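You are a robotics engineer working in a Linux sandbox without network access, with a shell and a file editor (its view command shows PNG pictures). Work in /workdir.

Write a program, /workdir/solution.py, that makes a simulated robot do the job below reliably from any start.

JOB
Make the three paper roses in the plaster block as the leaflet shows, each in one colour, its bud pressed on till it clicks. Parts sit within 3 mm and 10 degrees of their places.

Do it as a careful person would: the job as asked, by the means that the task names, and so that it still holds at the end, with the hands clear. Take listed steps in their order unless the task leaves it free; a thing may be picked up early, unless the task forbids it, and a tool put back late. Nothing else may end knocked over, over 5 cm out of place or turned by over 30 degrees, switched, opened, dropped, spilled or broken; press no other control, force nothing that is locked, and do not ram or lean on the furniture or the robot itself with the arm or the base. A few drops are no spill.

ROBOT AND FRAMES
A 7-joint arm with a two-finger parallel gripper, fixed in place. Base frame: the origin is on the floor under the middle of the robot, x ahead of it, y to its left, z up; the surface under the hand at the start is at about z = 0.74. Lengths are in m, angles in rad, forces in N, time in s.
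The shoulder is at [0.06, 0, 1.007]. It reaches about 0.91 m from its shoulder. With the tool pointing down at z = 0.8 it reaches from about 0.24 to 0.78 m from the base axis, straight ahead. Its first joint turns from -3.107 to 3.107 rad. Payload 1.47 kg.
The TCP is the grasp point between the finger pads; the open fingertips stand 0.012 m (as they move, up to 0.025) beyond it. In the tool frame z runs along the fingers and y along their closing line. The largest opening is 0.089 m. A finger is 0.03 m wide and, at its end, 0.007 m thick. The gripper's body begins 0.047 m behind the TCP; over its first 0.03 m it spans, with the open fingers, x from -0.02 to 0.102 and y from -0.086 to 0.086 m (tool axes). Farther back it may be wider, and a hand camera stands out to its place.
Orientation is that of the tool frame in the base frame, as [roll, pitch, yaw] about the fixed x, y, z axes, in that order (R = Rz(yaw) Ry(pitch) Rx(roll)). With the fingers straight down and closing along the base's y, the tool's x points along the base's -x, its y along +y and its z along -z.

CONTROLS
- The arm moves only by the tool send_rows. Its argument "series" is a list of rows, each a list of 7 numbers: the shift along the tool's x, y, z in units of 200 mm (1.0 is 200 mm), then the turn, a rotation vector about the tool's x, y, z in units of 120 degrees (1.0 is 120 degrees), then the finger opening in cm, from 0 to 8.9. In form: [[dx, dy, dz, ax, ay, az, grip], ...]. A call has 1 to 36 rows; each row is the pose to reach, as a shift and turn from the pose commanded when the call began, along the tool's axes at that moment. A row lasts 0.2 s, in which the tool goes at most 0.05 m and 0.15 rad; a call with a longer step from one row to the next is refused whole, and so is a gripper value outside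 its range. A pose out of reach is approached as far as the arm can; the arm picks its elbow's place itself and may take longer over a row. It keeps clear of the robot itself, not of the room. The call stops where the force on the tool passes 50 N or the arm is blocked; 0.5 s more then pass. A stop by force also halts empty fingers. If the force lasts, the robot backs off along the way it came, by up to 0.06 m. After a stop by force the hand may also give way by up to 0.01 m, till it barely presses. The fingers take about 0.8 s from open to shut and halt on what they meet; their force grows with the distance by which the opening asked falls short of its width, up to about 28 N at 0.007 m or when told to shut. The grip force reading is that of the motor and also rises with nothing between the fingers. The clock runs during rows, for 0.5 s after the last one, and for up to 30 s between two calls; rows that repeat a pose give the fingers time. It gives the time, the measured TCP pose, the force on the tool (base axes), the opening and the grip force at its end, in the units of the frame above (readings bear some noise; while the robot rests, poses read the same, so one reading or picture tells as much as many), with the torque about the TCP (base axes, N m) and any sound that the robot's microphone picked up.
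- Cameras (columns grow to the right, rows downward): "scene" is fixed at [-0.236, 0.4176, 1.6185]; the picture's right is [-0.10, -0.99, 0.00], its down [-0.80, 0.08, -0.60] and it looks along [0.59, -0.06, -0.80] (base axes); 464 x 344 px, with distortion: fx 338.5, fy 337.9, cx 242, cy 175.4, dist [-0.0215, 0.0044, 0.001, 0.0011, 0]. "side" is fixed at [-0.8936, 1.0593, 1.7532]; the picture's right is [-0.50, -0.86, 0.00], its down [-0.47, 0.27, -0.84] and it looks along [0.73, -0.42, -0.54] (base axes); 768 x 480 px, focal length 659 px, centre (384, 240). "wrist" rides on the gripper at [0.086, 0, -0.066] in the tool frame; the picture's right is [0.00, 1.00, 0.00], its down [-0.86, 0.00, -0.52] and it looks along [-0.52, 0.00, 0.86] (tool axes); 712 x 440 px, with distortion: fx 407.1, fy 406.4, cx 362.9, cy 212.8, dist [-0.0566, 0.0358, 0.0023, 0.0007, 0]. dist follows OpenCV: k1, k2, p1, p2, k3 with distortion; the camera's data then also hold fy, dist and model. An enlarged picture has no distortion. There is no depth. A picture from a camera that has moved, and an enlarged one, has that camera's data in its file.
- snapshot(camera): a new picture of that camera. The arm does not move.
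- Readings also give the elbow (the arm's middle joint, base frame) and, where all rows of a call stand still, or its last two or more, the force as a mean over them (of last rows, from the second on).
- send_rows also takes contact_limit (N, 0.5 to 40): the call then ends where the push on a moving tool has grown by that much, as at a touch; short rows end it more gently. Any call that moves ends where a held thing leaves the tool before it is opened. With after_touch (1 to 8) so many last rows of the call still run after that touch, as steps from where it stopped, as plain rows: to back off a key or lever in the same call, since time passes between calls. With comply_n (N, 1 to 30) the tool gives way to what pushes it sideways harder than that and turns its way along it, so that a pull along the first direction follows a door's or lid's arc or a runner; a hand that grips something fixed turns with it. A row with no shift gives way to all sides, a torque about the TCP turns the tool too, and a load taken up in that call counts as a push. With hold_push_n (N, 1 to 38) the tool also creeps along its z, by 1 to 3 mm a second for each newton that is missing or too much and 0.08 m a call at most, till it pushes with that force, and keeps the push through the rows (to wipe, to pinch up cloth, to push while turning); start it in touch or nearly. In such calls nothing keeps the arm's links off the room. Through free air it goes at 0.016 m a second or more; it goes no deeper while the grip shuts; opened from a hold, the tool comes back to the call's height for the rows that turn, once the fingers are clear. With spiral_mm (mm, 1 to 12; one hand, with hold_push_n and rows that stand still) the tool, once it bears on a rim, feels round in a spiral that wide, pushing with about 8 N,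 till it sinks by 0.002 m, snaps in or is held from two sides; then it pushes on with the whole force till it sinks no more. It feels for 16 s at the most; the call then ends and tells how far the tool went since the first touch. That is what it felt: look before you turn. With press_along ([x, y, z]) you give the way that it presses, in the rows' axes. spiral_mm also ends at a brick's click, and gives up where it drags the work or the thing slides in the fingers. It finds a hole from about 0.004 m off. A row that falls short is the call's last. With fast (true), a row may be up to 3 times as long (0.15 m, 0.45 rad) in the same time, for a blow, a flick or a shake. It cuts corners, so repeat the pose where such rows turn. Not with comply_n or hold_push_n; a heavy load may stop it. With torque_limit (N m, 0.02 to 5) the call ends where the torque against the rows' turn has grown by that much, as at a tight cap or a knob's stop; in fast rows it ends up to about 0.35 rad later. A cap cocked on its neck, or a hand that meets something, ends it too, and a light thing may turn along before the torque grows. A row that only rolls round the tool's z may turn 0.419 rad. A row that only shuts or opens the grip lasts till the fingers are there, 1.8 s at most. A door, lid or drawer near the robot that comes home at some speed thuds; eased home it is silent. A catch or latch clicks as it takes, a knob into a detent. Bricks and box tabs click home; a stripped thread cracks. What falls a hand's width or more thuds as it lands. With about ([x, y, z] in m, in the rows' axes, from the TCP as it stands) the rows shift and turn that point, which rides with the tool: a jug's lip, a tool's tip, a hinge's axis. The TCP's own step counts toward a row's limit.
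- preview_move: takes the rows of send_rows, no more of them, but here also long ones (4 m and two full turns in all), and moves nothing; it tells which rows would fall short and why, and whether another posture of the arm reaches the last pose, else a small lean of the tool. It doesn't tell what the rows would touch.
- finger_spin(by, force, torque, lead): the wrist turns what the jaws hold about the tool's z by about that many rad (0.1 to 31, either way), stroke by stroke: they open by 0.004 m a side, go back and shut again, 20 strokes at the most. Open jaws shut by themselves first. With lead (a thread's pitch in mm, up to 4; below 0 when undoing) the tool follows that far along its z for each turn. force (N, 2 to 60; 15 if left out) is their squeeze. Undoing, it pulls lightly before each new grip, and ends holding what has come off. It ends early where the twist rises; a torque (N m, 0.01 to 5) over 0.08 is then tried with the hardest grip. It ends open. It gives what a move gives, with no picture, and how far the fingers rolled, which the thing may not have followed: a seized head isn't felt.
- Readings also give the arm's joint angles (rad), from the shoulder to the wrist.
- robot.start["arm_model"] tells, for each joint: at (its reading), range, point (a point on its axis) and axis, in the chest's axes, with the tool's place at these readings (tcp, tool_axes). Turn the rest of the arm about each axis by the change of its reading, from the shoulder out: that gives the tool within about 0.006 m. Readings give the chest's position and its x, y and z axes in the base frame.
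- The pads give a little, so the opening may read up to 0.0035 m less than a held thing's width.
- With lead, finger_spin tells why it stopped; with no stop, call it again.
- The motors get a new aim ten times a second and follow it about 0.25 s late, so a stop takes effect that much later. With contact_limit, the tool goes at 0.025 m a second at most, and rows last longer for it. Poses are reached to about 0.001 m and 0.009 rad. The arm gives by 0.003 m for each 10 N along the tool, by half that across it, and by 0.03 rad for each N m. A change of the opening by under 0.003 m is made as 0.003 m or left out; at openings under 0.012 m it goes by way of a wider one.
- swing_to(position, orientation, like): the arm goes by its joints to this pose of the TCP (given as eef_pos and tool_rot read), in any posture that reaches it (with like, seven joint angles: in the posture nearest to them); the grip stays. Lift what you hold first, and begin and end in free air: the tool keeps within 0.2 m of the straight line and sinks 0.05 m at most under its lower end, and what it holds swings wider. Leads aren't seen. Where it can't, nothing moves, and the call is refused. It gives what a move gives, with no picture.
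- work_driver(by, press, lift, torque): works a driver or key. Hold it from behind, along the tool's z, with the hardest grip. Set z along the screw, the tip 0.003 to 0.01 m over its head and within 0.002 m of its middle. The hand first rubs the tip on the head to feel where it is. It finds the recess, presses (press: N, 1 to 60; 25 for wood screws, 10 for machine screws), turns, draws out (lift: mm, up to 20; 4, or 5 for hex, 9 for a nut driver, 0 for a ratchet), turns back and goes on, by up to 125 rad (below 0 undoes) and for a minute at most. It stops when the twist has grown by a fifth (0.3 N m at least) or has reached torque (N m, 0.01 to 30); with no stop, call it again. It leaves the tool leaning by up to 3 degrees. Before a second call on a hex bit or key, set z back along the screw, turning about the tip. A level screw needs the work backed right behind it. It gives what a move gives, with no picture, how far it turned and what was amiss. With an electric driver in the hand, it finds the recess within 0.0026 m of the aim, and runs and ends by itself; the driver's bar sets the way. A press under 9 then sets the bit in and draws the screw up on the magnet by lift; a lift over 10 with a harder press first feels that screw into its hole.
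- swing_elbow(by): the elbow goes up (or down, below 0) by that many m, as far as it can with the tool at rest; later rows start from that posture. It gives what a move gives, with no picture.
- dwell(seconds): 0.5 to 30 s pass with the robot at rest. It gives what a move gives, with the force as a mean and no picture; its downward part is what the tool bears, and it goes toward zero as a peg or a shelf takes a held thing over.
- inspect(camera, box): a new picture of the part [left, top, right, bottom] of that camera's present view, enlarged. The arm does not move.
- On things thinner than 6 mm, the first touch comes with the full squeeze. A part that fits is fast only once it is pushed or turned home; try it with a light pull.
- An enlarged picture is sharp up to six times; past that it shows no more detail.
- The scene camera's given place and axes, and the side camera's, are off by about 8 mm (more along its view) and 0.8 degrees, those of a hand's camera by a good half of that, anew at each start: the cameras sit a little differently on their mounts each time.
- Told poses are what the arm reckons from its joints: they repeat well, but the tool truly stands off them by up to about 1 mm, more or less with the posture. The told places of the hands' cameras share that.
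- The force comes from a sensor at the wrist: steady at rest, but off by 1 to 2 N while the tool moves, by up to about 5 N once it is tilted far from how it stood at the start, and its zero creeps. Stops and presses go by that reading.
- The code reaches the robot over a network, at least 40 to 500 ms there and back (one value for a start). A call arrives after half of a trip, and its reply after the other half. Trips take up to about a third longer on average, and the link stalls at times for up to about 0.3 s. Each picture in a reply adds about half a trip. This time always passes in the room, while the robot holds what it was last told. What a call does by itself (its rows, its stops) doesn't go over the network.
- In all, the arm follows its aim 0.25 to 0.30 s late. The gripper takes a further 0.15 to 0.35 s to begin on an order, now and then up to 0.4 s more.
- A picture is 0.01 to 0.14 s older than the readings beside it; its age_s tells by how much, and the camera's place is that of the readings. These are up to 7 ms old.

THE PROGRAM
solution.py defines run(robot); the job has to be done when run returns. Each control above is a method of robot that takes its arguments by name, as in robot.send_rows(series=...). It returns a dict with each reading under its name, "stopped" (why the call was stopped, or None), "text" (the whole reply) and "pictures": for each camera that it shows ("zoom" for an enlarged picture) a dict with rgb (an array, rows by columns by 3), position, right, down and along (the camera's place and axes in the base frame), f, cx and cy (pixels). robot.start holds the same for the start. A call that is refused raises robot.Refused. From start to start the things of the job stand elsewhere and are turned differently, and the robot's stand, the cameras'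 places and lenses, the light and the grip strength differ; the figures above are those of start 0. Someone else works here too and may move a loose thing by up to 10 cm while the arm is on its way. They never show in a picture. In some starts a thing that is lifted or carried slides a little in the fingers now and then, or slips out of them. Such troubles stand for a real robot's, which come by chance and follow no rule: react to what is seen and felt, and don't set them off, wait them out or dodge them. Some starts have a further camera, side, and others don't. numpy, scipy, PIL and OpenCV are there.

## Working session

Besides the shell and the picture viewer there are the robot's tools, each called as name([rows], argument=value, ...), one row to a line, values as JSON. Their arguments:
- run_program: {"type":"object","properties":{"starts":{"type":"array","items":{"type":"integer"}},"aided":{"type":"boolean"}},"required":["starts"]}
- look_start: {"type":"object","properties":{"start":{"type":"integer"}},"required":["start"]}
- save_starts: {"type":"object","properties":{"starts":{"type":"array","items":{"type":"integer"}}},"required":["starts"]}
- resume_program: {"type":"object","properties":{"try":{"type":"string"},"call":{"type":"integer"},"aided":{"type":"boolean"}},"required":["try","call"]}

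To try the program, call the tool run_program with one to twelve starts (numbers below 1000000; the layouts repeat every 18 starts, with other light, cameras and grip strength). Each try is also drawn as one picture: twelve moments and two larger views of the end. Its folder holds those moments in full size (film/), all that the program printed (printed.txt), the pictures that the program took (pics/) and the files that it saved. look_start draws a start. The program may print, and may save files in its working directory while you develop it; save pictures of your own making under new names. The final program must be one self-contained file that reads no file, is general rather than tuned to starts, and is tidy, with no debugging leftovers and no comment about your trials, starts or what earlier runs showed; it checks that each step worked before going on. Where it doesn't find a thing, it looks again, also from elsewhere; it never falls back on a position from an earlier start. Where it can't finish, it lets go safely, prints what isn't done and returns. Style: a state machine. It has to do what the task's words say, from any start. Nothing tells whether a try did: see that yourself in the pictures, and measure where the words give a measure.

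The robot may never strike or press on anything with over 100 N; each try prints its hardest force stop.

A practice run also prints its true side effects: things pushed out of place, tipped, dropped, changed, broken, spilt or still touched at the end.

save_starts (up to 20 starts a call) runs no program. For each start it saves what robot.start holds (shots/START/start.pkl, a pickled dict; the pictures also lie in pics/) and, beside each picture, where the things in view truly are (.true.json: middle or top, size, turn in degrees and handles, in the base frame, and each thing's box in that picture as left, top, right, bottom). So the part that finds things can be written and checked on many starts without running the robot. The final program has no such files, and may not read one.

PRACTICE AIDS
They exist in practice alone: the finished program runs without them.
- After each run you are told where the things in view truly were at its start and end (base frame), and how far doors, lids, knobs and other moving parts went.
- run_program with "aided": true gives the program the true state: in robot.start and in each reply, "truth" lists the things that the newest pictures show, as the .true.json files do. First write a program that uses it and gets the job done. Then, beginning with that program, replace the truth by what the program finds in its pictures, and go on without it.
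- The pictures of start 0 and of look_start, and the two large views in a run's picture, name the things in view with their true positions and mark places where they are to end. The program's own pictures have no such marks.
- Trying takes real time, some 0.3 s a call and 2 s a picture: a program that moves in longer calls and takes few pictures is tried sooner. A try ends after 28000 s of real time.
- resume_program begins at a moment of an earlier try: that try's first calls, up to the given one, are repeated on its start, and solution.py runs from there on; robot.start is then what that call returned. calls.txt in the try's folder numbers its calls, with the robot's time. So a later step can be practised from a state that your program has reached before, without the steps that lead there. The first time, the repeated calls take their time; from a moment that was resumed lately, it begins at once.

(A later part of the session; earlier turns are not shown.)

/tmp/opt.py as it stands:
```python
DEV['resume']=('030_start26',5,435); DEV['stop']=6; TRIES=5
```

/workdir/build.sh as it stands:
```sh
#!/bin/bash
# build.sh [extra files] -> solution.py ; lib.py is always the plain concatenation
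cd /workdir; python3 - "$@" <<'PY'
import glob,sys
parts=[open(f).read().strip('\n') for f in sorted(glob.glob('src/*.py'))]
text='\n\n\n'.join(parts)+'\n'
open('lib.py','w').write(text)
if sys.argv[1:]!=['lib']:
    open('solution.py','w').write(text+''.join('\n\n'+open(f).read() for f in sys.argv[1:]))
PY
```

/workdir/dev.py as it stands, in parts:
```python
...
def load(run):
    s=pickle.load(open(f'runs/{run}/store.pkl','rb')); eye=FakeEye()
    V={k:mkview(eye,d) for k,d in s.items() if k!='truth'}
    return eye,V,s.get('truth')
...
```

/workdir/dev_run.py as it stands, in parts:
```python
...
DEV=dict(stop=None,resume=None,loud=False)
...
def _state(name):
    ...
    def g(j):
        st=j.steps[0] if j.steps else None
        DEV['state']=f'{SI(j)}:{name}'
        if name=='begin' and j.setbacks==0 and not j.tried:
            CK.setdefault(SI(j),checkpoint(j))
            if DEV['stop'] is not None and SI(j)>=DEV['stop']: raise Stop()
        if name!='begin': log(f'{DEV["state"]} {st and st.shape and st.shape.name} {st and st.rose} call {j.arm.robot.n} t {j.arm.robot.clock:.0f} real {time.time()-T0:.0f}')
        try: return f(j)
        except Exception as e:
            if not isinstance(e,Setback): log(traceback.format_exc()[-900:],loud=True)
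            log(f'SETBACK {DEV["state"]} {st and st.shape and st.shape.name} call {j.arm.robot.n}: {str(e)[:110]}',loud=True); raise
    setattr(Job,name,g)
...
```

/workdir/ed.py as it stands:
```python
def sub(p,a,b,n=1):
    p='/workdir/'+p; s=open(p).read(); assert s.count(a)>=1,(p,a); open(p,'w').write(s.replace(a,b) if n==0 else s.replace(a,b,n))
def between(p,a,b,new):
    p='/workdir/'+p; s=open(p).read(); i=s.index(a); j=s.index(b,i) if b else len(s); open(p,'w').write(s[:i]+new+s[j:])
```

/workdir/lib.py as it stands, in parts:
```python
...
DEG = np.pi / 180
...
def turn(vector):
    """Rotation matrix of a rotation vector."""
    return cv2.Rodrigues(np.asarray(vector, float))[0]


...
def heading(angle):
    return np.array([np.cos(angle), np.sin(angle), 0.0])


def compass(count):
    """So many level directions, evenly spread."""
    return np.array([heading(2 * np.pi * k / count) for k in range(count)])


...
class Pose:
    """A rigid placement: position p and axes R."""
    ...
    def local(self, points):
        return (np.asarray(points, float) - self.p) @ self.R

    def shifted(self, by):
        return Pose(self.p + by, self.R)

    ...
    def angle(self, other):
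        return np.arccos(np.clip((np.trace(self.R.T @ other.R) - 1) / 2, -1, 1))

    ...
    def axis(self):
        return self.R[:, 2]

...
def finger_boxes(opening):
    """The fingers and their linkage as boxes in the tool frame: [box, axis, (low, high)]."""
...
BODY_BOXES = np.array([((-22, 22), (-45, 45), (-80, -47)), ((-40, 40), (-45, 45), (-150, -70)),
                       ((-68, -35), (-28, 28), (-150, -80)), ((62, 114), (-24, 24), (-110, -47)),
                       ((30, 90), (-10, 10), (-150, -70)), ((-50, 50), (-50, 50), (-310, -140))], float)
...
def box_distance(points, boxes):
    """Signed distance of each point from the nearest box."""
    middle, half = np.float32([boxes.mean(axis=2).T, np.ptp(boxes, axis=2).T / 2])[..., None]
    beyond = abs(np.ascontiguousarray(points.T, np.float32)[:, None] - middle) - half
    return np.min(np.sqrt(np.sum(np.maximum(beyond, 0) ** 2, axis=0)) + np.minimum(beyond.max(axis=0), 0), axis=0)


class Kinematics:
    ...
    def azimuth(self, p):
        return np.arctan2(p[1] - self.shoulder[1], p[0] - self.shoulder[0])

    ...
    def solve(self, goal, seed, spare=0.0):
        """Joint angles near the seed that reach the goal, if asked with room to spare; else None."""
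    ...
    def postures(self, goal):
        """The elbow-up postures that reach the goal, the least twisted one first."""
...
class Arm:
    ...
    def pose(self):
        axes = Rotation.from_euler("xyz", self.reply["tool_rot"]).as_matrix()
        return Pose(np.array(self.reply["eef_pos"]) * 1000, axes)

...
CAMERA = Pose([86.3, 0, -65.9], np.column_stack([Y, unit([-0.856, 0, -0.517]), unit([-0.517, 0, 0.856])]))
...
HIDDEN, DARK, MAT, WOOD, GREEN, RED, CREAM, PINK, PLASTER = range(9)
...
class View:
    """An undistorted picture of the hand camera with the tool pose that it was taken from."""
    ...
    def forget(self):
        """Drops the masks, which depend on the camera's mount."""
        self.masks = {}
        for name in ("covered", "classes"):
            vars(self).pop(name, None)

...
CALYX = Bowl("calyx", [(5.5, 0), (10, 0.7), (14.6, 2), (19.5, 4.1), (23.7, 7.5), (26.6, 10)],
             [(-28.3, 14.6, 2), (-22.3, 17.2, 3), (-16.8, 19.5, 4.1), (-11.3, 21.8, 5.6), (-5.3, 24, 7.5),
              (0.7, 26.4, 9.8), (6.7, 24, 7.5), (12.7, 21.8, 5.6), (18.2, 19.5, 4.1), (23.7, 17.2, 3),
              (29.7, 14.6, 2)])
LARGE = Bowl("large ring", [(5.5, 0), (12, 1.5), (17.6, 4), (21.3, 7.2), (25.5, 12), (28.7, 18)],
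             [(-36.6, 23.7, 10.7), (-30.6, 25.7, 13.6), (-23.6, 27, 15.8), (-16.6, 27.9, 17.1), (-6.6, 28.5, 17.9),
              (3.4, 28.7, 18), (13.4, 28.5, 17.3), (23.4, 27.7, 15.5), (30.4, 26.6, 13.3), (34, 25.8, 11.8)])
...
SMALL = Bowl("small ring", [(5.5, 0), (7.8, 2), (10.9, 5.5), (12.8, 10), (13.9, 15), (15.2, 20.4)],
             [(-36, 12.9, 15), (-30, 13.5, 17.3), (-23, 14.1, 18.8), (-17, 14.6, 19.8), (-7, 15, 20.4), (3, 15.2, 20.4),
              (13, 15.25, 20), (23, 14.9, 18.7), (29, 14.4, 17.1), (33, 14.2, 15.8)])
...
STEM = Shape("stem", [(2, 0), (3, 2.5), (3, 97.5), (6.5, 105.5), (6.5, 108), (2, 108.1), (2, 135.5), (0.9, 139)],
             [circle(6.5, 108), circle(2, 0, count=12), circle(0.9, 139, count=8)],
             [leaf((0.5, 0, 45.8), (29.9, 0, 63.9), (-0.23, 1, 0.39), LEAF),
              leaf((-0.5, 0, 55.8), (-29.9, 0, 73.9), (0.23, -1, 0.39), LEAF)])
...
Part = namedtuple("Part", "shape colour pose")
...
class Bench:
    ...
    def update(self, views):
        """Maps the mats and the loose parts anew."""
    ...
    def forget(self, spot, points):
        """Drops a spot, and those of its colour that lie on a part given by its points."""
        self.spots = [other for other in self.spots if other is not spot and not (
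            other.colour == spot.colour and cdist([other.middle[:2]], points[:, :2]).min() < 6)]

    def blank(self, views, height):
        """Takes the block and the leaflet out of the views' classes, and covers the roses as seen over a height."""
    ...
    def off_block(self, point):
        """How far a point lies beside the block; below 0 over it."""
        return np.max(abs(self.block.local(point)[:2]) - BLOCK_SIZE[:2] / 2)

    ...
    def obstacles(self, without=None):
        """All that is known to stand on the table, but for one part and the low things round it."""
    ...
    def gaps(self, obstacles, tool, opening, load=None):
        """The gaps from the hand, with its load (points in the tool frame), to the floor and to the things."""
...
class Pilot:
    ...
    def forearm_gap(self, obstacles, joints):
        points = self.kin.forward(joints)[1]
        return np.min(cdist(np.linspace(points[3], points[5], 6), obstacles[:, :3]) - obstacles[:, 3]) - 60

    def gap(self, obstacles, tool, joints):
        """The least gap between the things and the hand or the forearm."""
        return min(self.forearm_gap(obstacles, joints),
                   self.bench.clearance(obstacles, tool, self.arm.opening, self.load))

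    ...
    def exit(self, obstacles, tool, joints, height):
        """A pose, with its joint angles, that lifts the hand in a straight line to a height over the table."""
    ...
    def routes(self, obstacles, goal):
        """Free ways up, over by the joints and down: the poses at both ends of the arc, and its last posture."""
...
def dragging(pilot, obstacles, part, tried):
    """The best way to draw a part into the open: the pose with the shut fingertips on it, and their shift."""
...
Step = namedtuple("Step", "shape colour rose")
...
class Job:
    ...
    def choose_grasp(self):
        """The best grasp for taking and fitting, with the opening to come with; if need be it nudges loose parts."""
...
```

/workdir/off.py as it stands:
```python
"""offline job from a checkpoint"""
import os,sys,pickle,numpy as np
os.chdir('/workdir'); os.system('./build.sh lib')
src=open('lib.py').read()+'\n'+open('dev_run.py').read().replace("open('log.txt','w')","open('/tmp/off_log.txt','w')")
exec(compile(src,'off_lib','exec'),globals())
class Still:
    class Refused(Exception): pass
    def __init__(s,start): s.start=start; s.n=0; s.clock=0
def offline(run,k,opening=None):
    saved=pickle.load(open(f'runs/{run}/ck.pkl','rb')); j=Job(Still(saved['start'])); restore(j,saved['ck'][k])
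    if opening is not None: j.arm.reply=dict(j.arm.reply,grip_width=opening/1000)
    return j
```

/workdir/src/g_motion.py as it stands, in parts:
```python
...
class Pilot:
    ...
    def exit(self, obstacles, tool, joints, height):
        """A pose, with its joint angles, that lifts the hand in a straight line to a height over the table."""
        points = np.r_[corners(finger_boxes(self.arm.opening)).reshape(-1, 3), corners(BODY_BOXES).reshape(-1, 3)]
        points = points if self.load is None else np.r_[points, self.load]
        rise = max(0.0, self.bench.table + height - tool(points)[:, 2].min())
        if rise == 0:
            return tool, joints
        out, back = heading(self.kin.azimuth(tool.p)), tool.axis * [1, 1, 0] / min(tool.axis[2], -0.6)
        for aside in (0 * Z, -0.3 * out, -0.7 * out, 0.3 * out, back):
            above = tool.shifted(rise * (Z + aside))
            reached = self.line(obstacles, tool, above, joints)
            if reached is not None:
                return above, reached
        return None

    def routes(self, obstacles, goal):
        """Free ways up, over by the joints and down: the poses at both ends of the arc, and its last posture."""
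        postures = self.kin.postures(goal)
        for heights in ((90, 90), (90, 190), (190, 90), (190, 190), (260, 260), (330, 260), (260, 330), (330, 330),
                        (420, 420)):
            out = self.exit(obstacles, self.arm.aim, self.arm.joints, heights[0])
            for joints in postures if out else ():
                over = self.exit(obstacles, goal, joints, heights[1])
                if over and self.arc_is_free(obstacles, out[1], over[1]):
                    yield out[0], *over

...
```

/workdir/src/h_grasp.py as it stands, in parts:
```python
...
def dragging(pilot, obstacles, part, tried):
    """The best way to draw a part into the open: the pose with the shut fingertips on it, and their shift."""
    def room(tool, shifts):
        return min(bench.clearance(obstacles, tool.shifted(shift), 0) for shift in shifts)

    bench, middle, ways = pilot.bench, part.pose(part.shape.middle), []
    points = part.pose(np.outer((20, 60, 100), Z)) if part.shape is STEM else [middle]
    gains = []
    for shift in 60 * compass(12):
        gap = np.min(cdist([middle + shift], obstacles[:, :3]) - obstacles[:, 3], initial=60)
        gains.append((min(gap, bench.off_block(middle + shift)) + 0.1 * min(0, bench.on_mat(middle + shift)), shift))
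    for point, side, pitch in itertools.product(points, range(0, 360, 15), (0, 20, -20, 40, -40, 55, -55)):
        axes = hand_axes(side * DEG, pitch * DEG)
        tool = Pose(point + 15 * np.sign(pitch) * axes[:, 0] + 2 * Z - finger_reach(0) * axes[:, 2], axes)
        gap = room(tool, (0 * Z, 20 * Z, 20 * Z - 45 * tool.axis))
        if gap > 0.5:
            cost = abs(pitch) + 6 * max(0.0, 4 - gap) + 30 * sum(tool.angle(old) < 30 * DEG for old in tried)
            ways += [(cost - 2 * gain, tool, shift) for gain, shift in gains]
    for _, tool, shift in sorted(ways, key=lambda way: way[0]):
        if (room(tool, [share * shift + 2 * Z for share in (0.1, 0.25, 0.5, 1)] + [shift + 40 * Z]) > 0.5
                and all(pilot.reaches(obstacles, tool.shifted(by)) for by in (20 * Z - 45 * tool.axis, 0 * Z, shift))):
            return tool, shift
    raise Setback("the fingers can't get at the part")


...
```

resume_program(try="030_start26", call=435)

```text
start 26: the program ran to its end; ended at 1000 s after 144 calls; force stops 0; side effects: none; picture: runs/031_start26/film.png
truly, at the start (base frame, m): plaster block middle [0.491, -0.032, 0.765], turned -7.0 degrees; rose stem middle [0.531, 0.372, 0.815], turned -92.0 degrees; green calyx middle [0.433, 0.285, 0.763], turned -92.0 degrees; red large petal ring middle [0.469, 0.156, 0.755], turned -1.0 degrees; red medium petal ring middle [0.612, -0.467, 0.753], turned 95.0 degrees; red small petal ring middle [0.571, 0.145, 0.756], turned 105.0 degrees; rose stem middle [0.524, 0.192, 0.815], turned -92.0 degrees; green calyx middle [0.335, 0.199, 0.763], turned -92.0 degrees; cream large petal ring middle [0.528, 0.282, 0.767], turned -92.0 degrees; cream medium petal ring middle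 [0.482, -0.444, 0.756], turned -155.0 degrees; cream small petal ring middle [0.588, -0.306, 0.756], turned 52.0 degrees; rose stem middle [0.539, -0.282, 0.815], turned -87.0 degrees; green calyx middle [0.548, -0.462, 0.763], turned -87.0 degrees; pink large petal ring middle [0.337, -0.345, 0.755], turned 149.0 degrees; pink medium petal ring middle [0.361, 0.295, 0.756], turned 174.0 degrees; pink small petal ring middle [0.347, -0.504, 0.756], turned -21.0 degrees
truly, at the end (base frame, m): plaster block middle [0.491, -0.032, 0.765], turned -7.0 degrees; rose stem middle [0.412, -0.022, 0.824], turned -7.0 degrees; green calyx middle [0.491, -0.031, 0.795], turned -128.0 degrees; red large petal ring middle [0.469, 0.156, 0.755], turned -1.0 degrees; red medium petal ring middle [0.608, -0.466, 0.751], turned 94.0 degrees; red small petal ring middle [0.571, 0.145, 0.756], turned 105.0 degrees; rose stem middle [0.369, -0.379, 0.754], turned -72.0 degrees; green calyx middle [0.471, 0.317, 0.751], turned -90.0 degrees; cream large petal ring middle [0.528, 0.282, 0.767], turned -92.0 degrees; cream medium petal ring middle [0.473, -0.444, 0.756], turned -156.0 degrees; cream small petal ring middle [0.581, -0.308, 0.756], turned 51.0 degrees; rose stem middle [0.618, -0.14, 0.748], turned -34.0 degrees; green calyx middle [0.387, 0.38, 0.751], turned 29.0 degrees; pink large petal ring middle [0.329, -0.343, 0.755], turned 148.0 degrees; pink medium petal ring middle [0.361, 0.295, 0.756], turned 174.0 degrees; pink small petal ring middle [0.338, -0.502, 0.756], turned -22.0 degrees
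SETBACK 5:align calyx call 490: the rose is not as it was left
SETBACK 5:align calyx call 496: the rose is not as it was left
SETBACK 5:align calyx call 560: the rose is not as it was left
SETBACK 5:align calyx call 566: the rose is not as it was left
SETBACK 5:align calyx call 572: the rose is not as it was left
Stopped because the rose is not as it was left. Not done: calyx of the pink rose, large ring of the red rose, large ring of the cream rose, large ring of the pink rose, medium ring of the red rose, medium ring of the cream rose, medium ring of the pink rose, small ring of the red rose, small ring of the cream rose, small ring of the pink rose, bud of the red rose, bud of the cream rose, bud of the pink rose, check of the red rose, check of the cream rose, check of the pink rose.
END left 16 calls 579 pictures 51 t 1000 real 300 cpu 25
```

```bash
cd /workdir && cat >> off.py <<'EOF'
def stored(run,j,idx=None,state=None):
    out=[]
    for i,d in enumerate(pickle.load(open(f'runs/{run}/store.pkl','rb'))['views']):
        if (idx is not None and i in idx) or (state and d['state']==state):
            A=d['R']@CAMERA.R
            v=View(j.eye,dict(f=d['f'],cx=d['c'][0],cy=d['c'][1],rgb=cv2.imdecode(d['png'],1),right=A[:,0],down=A[:,1],along=A[:,2]),d['p'],list(d['screens'])); v.d=d; out.append(v)
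    return out
EOF
cat > t_r.py <<'EOF'
from off import *
j=offline('030_start26',5); V=stored('030_start26',j,state='5:survey')
for k in range(3):
    t=time.time(); j.bench.update(V[15*k:15*k+15]); print('%.1f'%(time.time()-t),[(s.colour,*np.int32(s.middle).tolist(),round(s.radius)) for s in j.bench.spots if s.colour==GREEN or s.middle[2]>770])
j.part=Part(CALYX,GREEN,Pose([595,-18,790.5],turn(Z*.3))); j.views=[]
j.bench.clutter=lambda *a:np.zeros((0,4))
g,o=j.choose_grasp(); print(g and (g.cost,o,(j.part.pose*g.pose).axis))
t=time.time(); tool,shift=dragging(j.pilot,j.bench.obstacles(j.part),j.part,[]); print(tool.p,tool.axis,shift,time.time()-t)
for p in ([40,15],[40,0],[20,22],[60,-20]):
  for sh in (CALYX,LARGE,SMALL):
    j.steps=[Step(sh,GREEN,2)]
    j.part=Part(sh,GREEN,Pose(j.bench.block([*p,0.3]),turn(Z*.3)))
    g,o=j.choose_grasp(); print(p,sh.name,g and (round(g.cost,1),o,(j.part.pose*g.pose).axis@j.bench.block.R),end=' ')
    try: tool,shift=dragging(j.pilot,j.bench.obstacles(j.part),j.part,[]); print('drag',tool.axis@j.bench.block.R,shift@j.bench.block.R)
    except Setback as e: print(e)
# false spots in normal runs
for run,k in (('030_start27',16),('030_start28',14),('030_start24',11),('030_start25',6),('030_start19',16),('030_start22',14)):
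    j=offline(run,k); V=stored(run,j,state=f'{k}:survey')[:15]
    if V: j.bench.update(V); print(run,[(s.colour,*np.int32(s.middle).tolist(),round(s.radius)) for s in j.bench.spots if j.bench.off_block(s.middle)<80])
EOF
python3 t_r.py
```

```text
5.7 [(4, 594, -20, 800, 13)]
5.4 [(4, 594, -20, 800, 14)]
5.4 [(4, 594, -20, 800, 14)]
(1.0, np.float64(64.8), array([-0.18, -0.19, -0.97]))
[597.96  -6.95 823.82] [-0.21 -0.79 -0.57] [ 0. 60.  0.] 0.1524977684020996
[40, 15] calyx None drag [ 0.1  -0.81 -0.57] [-7.16 59.57 -0.  ]
[40, 15] large ring None drag [-0.12 -0.81 -0.57] [-7.16 59.57 -0.  ]
[40, 15] small ring None drag [-0.12 -0.81 -0.57] [-7.16 59.57 -0.  ]
[40, 0] calyx None the fingers can't get at the part
[40, 0] large ring None the fingers can't get at the part
[40, 0] small ring (0.0, np.float64(42.5), array([-0., -0., -1.])) the fingers can't get at the part
[20, 22] calyx None drag [ 0.49 -0.66 -0.57] [-7.16 59.57 -0.  ]
[20, 22] large ring None drag [-0.12 -0.81 -0.57] [-7.16 59.57 -0.  ]
[20, 22] small ring (1.3, np.float64(42.5), array([-0.03, -0.26, -0.97])) drag [-0.12 -0.81 -0.57] [-7.16 59.57 -0.  ]
[60, -20] calyx None drag [-0.49  0.66 -0.57] [  7.16 -59.57   0.  ]
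[60, -20] large ring (2.3, np.float64(64.4), array([-0.08,  0.49, -0.87])) the fingers can't get at the part
[60, -20] small ring (2.3, np.float64(42.5), array([ 0.05,  0.5 , -0.87])) the fingers can't get at the part
030_start27 []
030_start28 []
030_start24 []
030_start25 []
030_start22 []
```

```bash
cd /workdir && cat > t_r2.py <<'EOF'
from off import *
j=offline('030_start25',6,69.2); V=stored('030_start25',j,idx=(76,77))
n,p,R,_,_=V[0].d['fits'][-1]; j.part=Part(LARGE,RED,Pose(p,R)); j.views=V; j.bench.blank(V,757)
j.bench.forget(None or j.bench.spots[0]._replace(colour=RED),j.part.pose(LARGE.skin))
g,o=j.choose_grasp(); tool=j.part.pose*g.pose; goal=tool.shifted(-45*tool.axis)
print(goal.p,goal.axis,goal.R[:,0]); ob=j.bench.obstacles(j.part)
start=V[1].tool; q=j.arm.kin.solve(start,[0.86,0.16,0.12,2.12,0.72,0.73,-1.59]); print(q)
j.arm.reply=dict(j.arm.reply); j.arm.reply['joint angles']=q; j.arm.aim=start
print(j.arm.kin.postures(goal)); 
for h in (90,190,260):
    out=j.pilot.exit(ob,start,q,h); print(h,out and out[1],[ (lambda e:e and e[1])(j.pilot.exit(ob,goal,p,h)) for p in j.arm.kin.postures(goal)])
print(next(j.pilot.routes(ob,goal),None))
print([j.pilot.gap(ob,goal,p) for p in j.arm.kin.postures(goal)], j.pilot.gap(ob,start,q))
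EOF
python3 t_r2.py; sed -n '366,372p' runs/030_start25/log.txt | cut -c1-200;  grep -n -A8 "^6:grasp" runs/030_start25/log.txt | tail -9 | cut -c1-260
```

```text
[229.57 493.67 822.13] [-0.16  0.32 -0.93] [0.75 0.65 0.1 ]
[ 0.99 -0.13  0.13  2.47  0.82  0.63 -1.56]
[array([ 1.19,  0.28,  0.  ,  2.22,  0.63,  0.48, -0.08])]
90 [ 0.99 -0.13  0.13  2.47  0.82  0.63 -1.56] [array([ 1.18,  0.15, -0.01,  2.26,  0.54,  0.56, -0.  ])]
190 [ 0.97 -0.21  0.13  2.43  0.73  0.73 -1.46] [None]
260 [ 0.93 -0.3   0.13  2.31  0.63  0.91 -1.33] [None]
None
[np.float64(17.30351448059082)] 45.0
SETBACK 6:grasp large ring call 251: there is no free way
6:recover large ring 0 call 251 t 463 real 626
   252 send_ 6  p [206.6 423.6 958.1] w 69.2/0 F [ 0.4  0.3 -0.4]  
6:survey large ring 0 call 252 t 466 real 628
   253 swing 0  p [ 539.8  172.6 1025. ] w 69.2/0 F [ 0.6  0.2 -0.2]   q [ 0.13 -0.03  0.02  2.01  0.6   1.07 -1.57] want [ 0.07 -0.03  0.07  2.01  0.61  1.06 -1.58] [ 540.51  171.67 1024.76]
   254 swing 0  p [ 511.6 -305.9 1073.8] w 69.2/0 F [0.5 0.  0.1]   q [-0.8   0.18  0.01  1.59  0.49  1.38 -1.69] want [-0.8   0.18  0.01  1.59  0.5   1.37 -1.69] [ 513.71 -304.92 1073.56]
   255 swing 0  p [  68.2 -560.  1105.1] w 69.2/0 F [ 0.   0.7 -0.2]   q [-1.72  0.39 -0.02  1.17  0.4   1.69 -1.81] want [-1.73  0.39 -0.    1.17  0.39  1.68 -1.81] [  69.93 -560.68 1104.89]
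419:6:grasp large ring 0 call 295 t 534 real 709
420-   choose_grasp (0.4s) cost 0.3 open 69 in part: [ 0.    0.   33.69] tilt 180.0 spin -60.0 tool [222.81 508.3  780.39] tilt 159.0 spin -18.7
421-   296 send_ 2  p [201.6 432.8 910.6] w 69.2/0 F [ 0.6  0.3 -0.1]  
422-   297 swing 0  p [230.2 494.4 861.5] w 69.2/0 F [ 0.3  0.3 -0.3]   q [ 1.18  0.19 -0.01  2.21  0.55  0.56 -0.52] want [ 1.18  0.19 -0.01  2.21  0.54  0.56 -0.52] [230.05 493.88 861.61]
423-   298 send_ 3  p [229.4 493.4 821.7] w 69.2/0 F [ 0.3  0.5 -0.3]  
424-   299 picture #97
425-   fit large ring #[97] sup 0.92 det 0.92 n 135 [216.8  518.87 748.66] tilt 21.0 spin 12.0 moved [-0.55 -0.2  -0.29] 0.3deg
426-   300 send_ 3  p [226.5 499.9 803.2] w 69.2/0 F [ 0.5  0.4 -0.2]  
427-   301 send_ 9 {'contact_limit': 4} p [222.6 508.1 779.8] w 69.2/0 F [ 0.5  0.7 -0.4]  
```

```bash
cd /workdir && cat >> t_r2.py <<'EOF'
q=j.arm.kin.postures(goal)[0]
for dz in range(0,240,20):
    t=goal.shifted(dz*Z); q=j.arm.kin.solve(t,q)
    boxes=np.r_[finger_boxes(69),BODY_BOXES]; d=box_distance(t.local(ob[:,:3]),boxes)-ob[:,3]
    print(dz,q,round(j.pilot.forearm_gap(ob,q)),j.bench.gaps(ob,t,69),ob[d.argmin()])
print(j.bench.leaflet.p,j.bench.leaflet.R)
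EOF
python3 t_r2.py | tail -16
```

```text
[np.float64(17.30351448059082)] 45.0
0 [ 1.19  0.28  0.    2.22  0.63  0.48 -0.08] 116 (np.float32(17.864803), np.float64(17.333187103271484)) [270.07 419.32 788.56   1.  ]
20 [ 1.18  0.23 -0.    2.22  0.58  0.52 -0.03] 132 (np.float32(37.165955), np.float64(1.660174560546875)) [276.12 412.7  868.11   0.3 ]
40 [ 1.18  0.19 -0.01  2.21  0.54  0.56  0.01] 145 (np.float32(56.951435), np.float64(5.351412010192871)) [272.33 412.46 870.38   0.3 ]
60 [ 1.18  0.15 -0.01  2.2   0.5   0.61  0.05] 146 (np.float32(76.84805), np.float64(11.981045913696288)) [272.33 412.46 870.38   0.3 ]
80 [ 1.17  0.11 -0.01  2.18  0.47  0.66  0.08] 146 (np.float32(93.62328), np.float64(20.621634674072265)) [269.71 411.13 871.59   0.3 ]
100 [ 1.17  0.08 -0.01  2.16  0.44  0.71  0.11] 147 (np.float32(111.16215), np.float64(36.833316040039065)) [269.71 411.13 871.59   0.3 ]
120 [ 1.16  0.05 -0.01  2.14  0.42  0.76  0.14] 148 (np.float32(129.41687), np.float64(45.0)) [290.52 397.28 893.39   0.3 ]
140 [ 1.16  0.03 -0.01  2.11  0.39  0.81  0.17] 149 (np.float32(148.12303), np.float64(45.0)) [290.52 397.28 893.39   0.3 ]
160 [ 1.16  0.01 -0.01  2.07  0.38  0.86  0.19] 150 (np.float32(167.1291), np.float64(45.0)) [290.52 397.28 893.39   0.3 ]
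180 [ 1.15 -0.01 -0.01  2.04  0.36  0.91  0.21] 151 (np.float32(186.34334), np.float64(45.0)) [290.52 397.28 893.39   0.3 ]
200 [ 1.15 -0.03 -0.01  2.    0.35  0.97  0.23] 151 (np.float32(205.70743), np.float64(45.0)) [290.52 397.28 893.39   0.3 ]
220 [ 1.15 -0.04 -0.01  1.95  0.34  1.02  0.25] 151 (np.float32(225.1827), np.float64(45.0)) [290.52 397.28 893.39   0.3 ]
[554.32 550.97 743.64] [[ 0.84  0.27 -0.47]
 [-0.54  0.42 -0.73]
 [ 0.    0.87  0.5 ]]
```

```bash
cd /workdir && python3 - <<'EOF'
from ed import *
G='src/g_motion.py'
sub(G,'''        out, back = heading(self.kin.azimuth(tool.p)), tool.axis * [1, 1, 0] / min(tool.axis[2], -0.6)
        for aside in (0 * Z, -0.3 * out, -0.7 * out, 0.3 * out, back):
''','''        ways = sorted(compass(8), key=lambda way: way @ heading(self.kin.azimuth(tool.p)))
        for aside in [0 * Z] + [slope * way for slope in (0.3, 0.7, 1.3) for way in ways]:
''')
sub(G,'''        postures = self.kin.postures(goal)
        for heights''','''        postures = self.kin.postures(goal)
        for heights''')
H='src/h_grasp.py'
sub(H,'''    points = part.pose(np.outer((20, 60, 100), Z)) if part.shape is STEM else [middle]
''','''    points = (part.pose(np.outer((20, 60, 100), Z)) if part.shape is STEM else
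              [middle, *middle + 0.5 * part.shape.radius * compass(6)])
''')
sub(H,'''            cost = abs(pitch) + 6 * max(0.0, 4 - gap) + 30 * sum(tool.angle(old) < 30 * DEG for old in tried)
''','''            cost = (abs(pitch) + 6 * max(0.0, 4 - gap) + 30 * sum(tool.angle(old) < 30 * DEG for old in tried)
                    + 3 * np.linalg.norm(point - middle) * (part.shape is not STEM))
''')
EOF
python3 t_r2.py | sed -n 4,7p | cut -c1-200; python3 t_r.py | sed -n 5,17p
```

```text
90 [ 0.99 -0.13  0.13  2.47  0.82  0.63 -1.56] [array([ 1.17,  0.15, -0.01,  2.25,  0.54,  0.56, -0.01])]
190 [ 0.97 -0.21  0.13  2.43  0.73  0.73 -1.46] [array([ 1.45,  0.31, -0.  ,  1.76,  0.28,  0.78,  0.55])]
260 [ 0.93 -0.3   0.13  2.31  0.63  0.91 -1.33] [array([ 1.56,  0.5 , -0.  ,  1.3 ,  0.19,  1.03,  0.75])]
(<off.Pose object at 0x7ff5eba94b90>, <off.Pose object at 0x7ff5ebc474d0>, array([ 1.45,  0.31, -0.  ,  1.76,  0.28,  0.78,  0.55]))
[601.52  -6.7  821.97] [ 0.  0. -1.] [ 0. 60.  0.] 0.9164607524871826
[40, 15] calyx None drag [ 0.1  -0.81 -0.57] [-7.16 59.57 -0.  ]
[40, 15] large ring None drag [-0.12 -0.81 -0.57] [-7.16 59.57 -0.  ]
[40, 15] small ring None drag [-0.12 -0.81 -0.57] [-7.16 59.57 -0.  ]
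[40, 0] calyx None drag [-0.12 -0.81 -0.57] [-7.16 59.57 -0.  ]
[40, 0] large ring None drag [-0.1   0.81 -0.57] [  7.16 -59.57   0.  ]
[40, 0] small ring (0.0, np.float64(42.5), array([-0., -0., -1.])) the fingers can't get at the part
[20, 22] calyx None drag [ 0.49 -0.66 -0.57] [-7.16 59.57 -0.  ]
[20, 22] large ring None drag [-0.12 -0.81 -0.57] [-7.16 59.57 -0.  ]
[20, 22] small ring (1.3, np.float64(42.5), array([-0.03, -0.26, -0.97])) drag [-0.12 -0.81 -0.57] [-7.16 59.57 -0.  ]
[60, -20] calyx None drag [-0.49  0.66 -0.57] [  7.16 -59.57   0.  ]
[60, -20] large ring (2.3, np.float64(64.4), array([-0.08,  0.49, -0.87])) drag [-0. -0. -1.] [  7.16 -59.57   0.  ]
[60, -20] small ring (2.3, np.float64(42.5), array([ 0.05,  0.5 , -0.87])) drag [-0. -0. -1.] [  7.16 -59.57   0.  ]
```

```bash
cd /workdir && python3 - <<'EOF'
from ed import *
sub('dev_run.py',"{str(e)[:110]}',loud=True)","{str(e)[:110]}',loud=not DEV.get('quiet'))")
EOF
echo "TRIES=6; DEV['p']={0:.15,1:.35,2:.3,3:.3,4:.3,5:.4}; DEV['seed']=2; DEV['near']=.75; DEV['quiet']=True" > /tmp/opt.py; ./build.sh dev_run.py inj.py /tmp/opt.py; python3 -c "import ast;ast.parse(open('solution.py').read())"; python3 -m pyflakes lib.py 2>/dev/null | head; nproc
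```

```text
2
```

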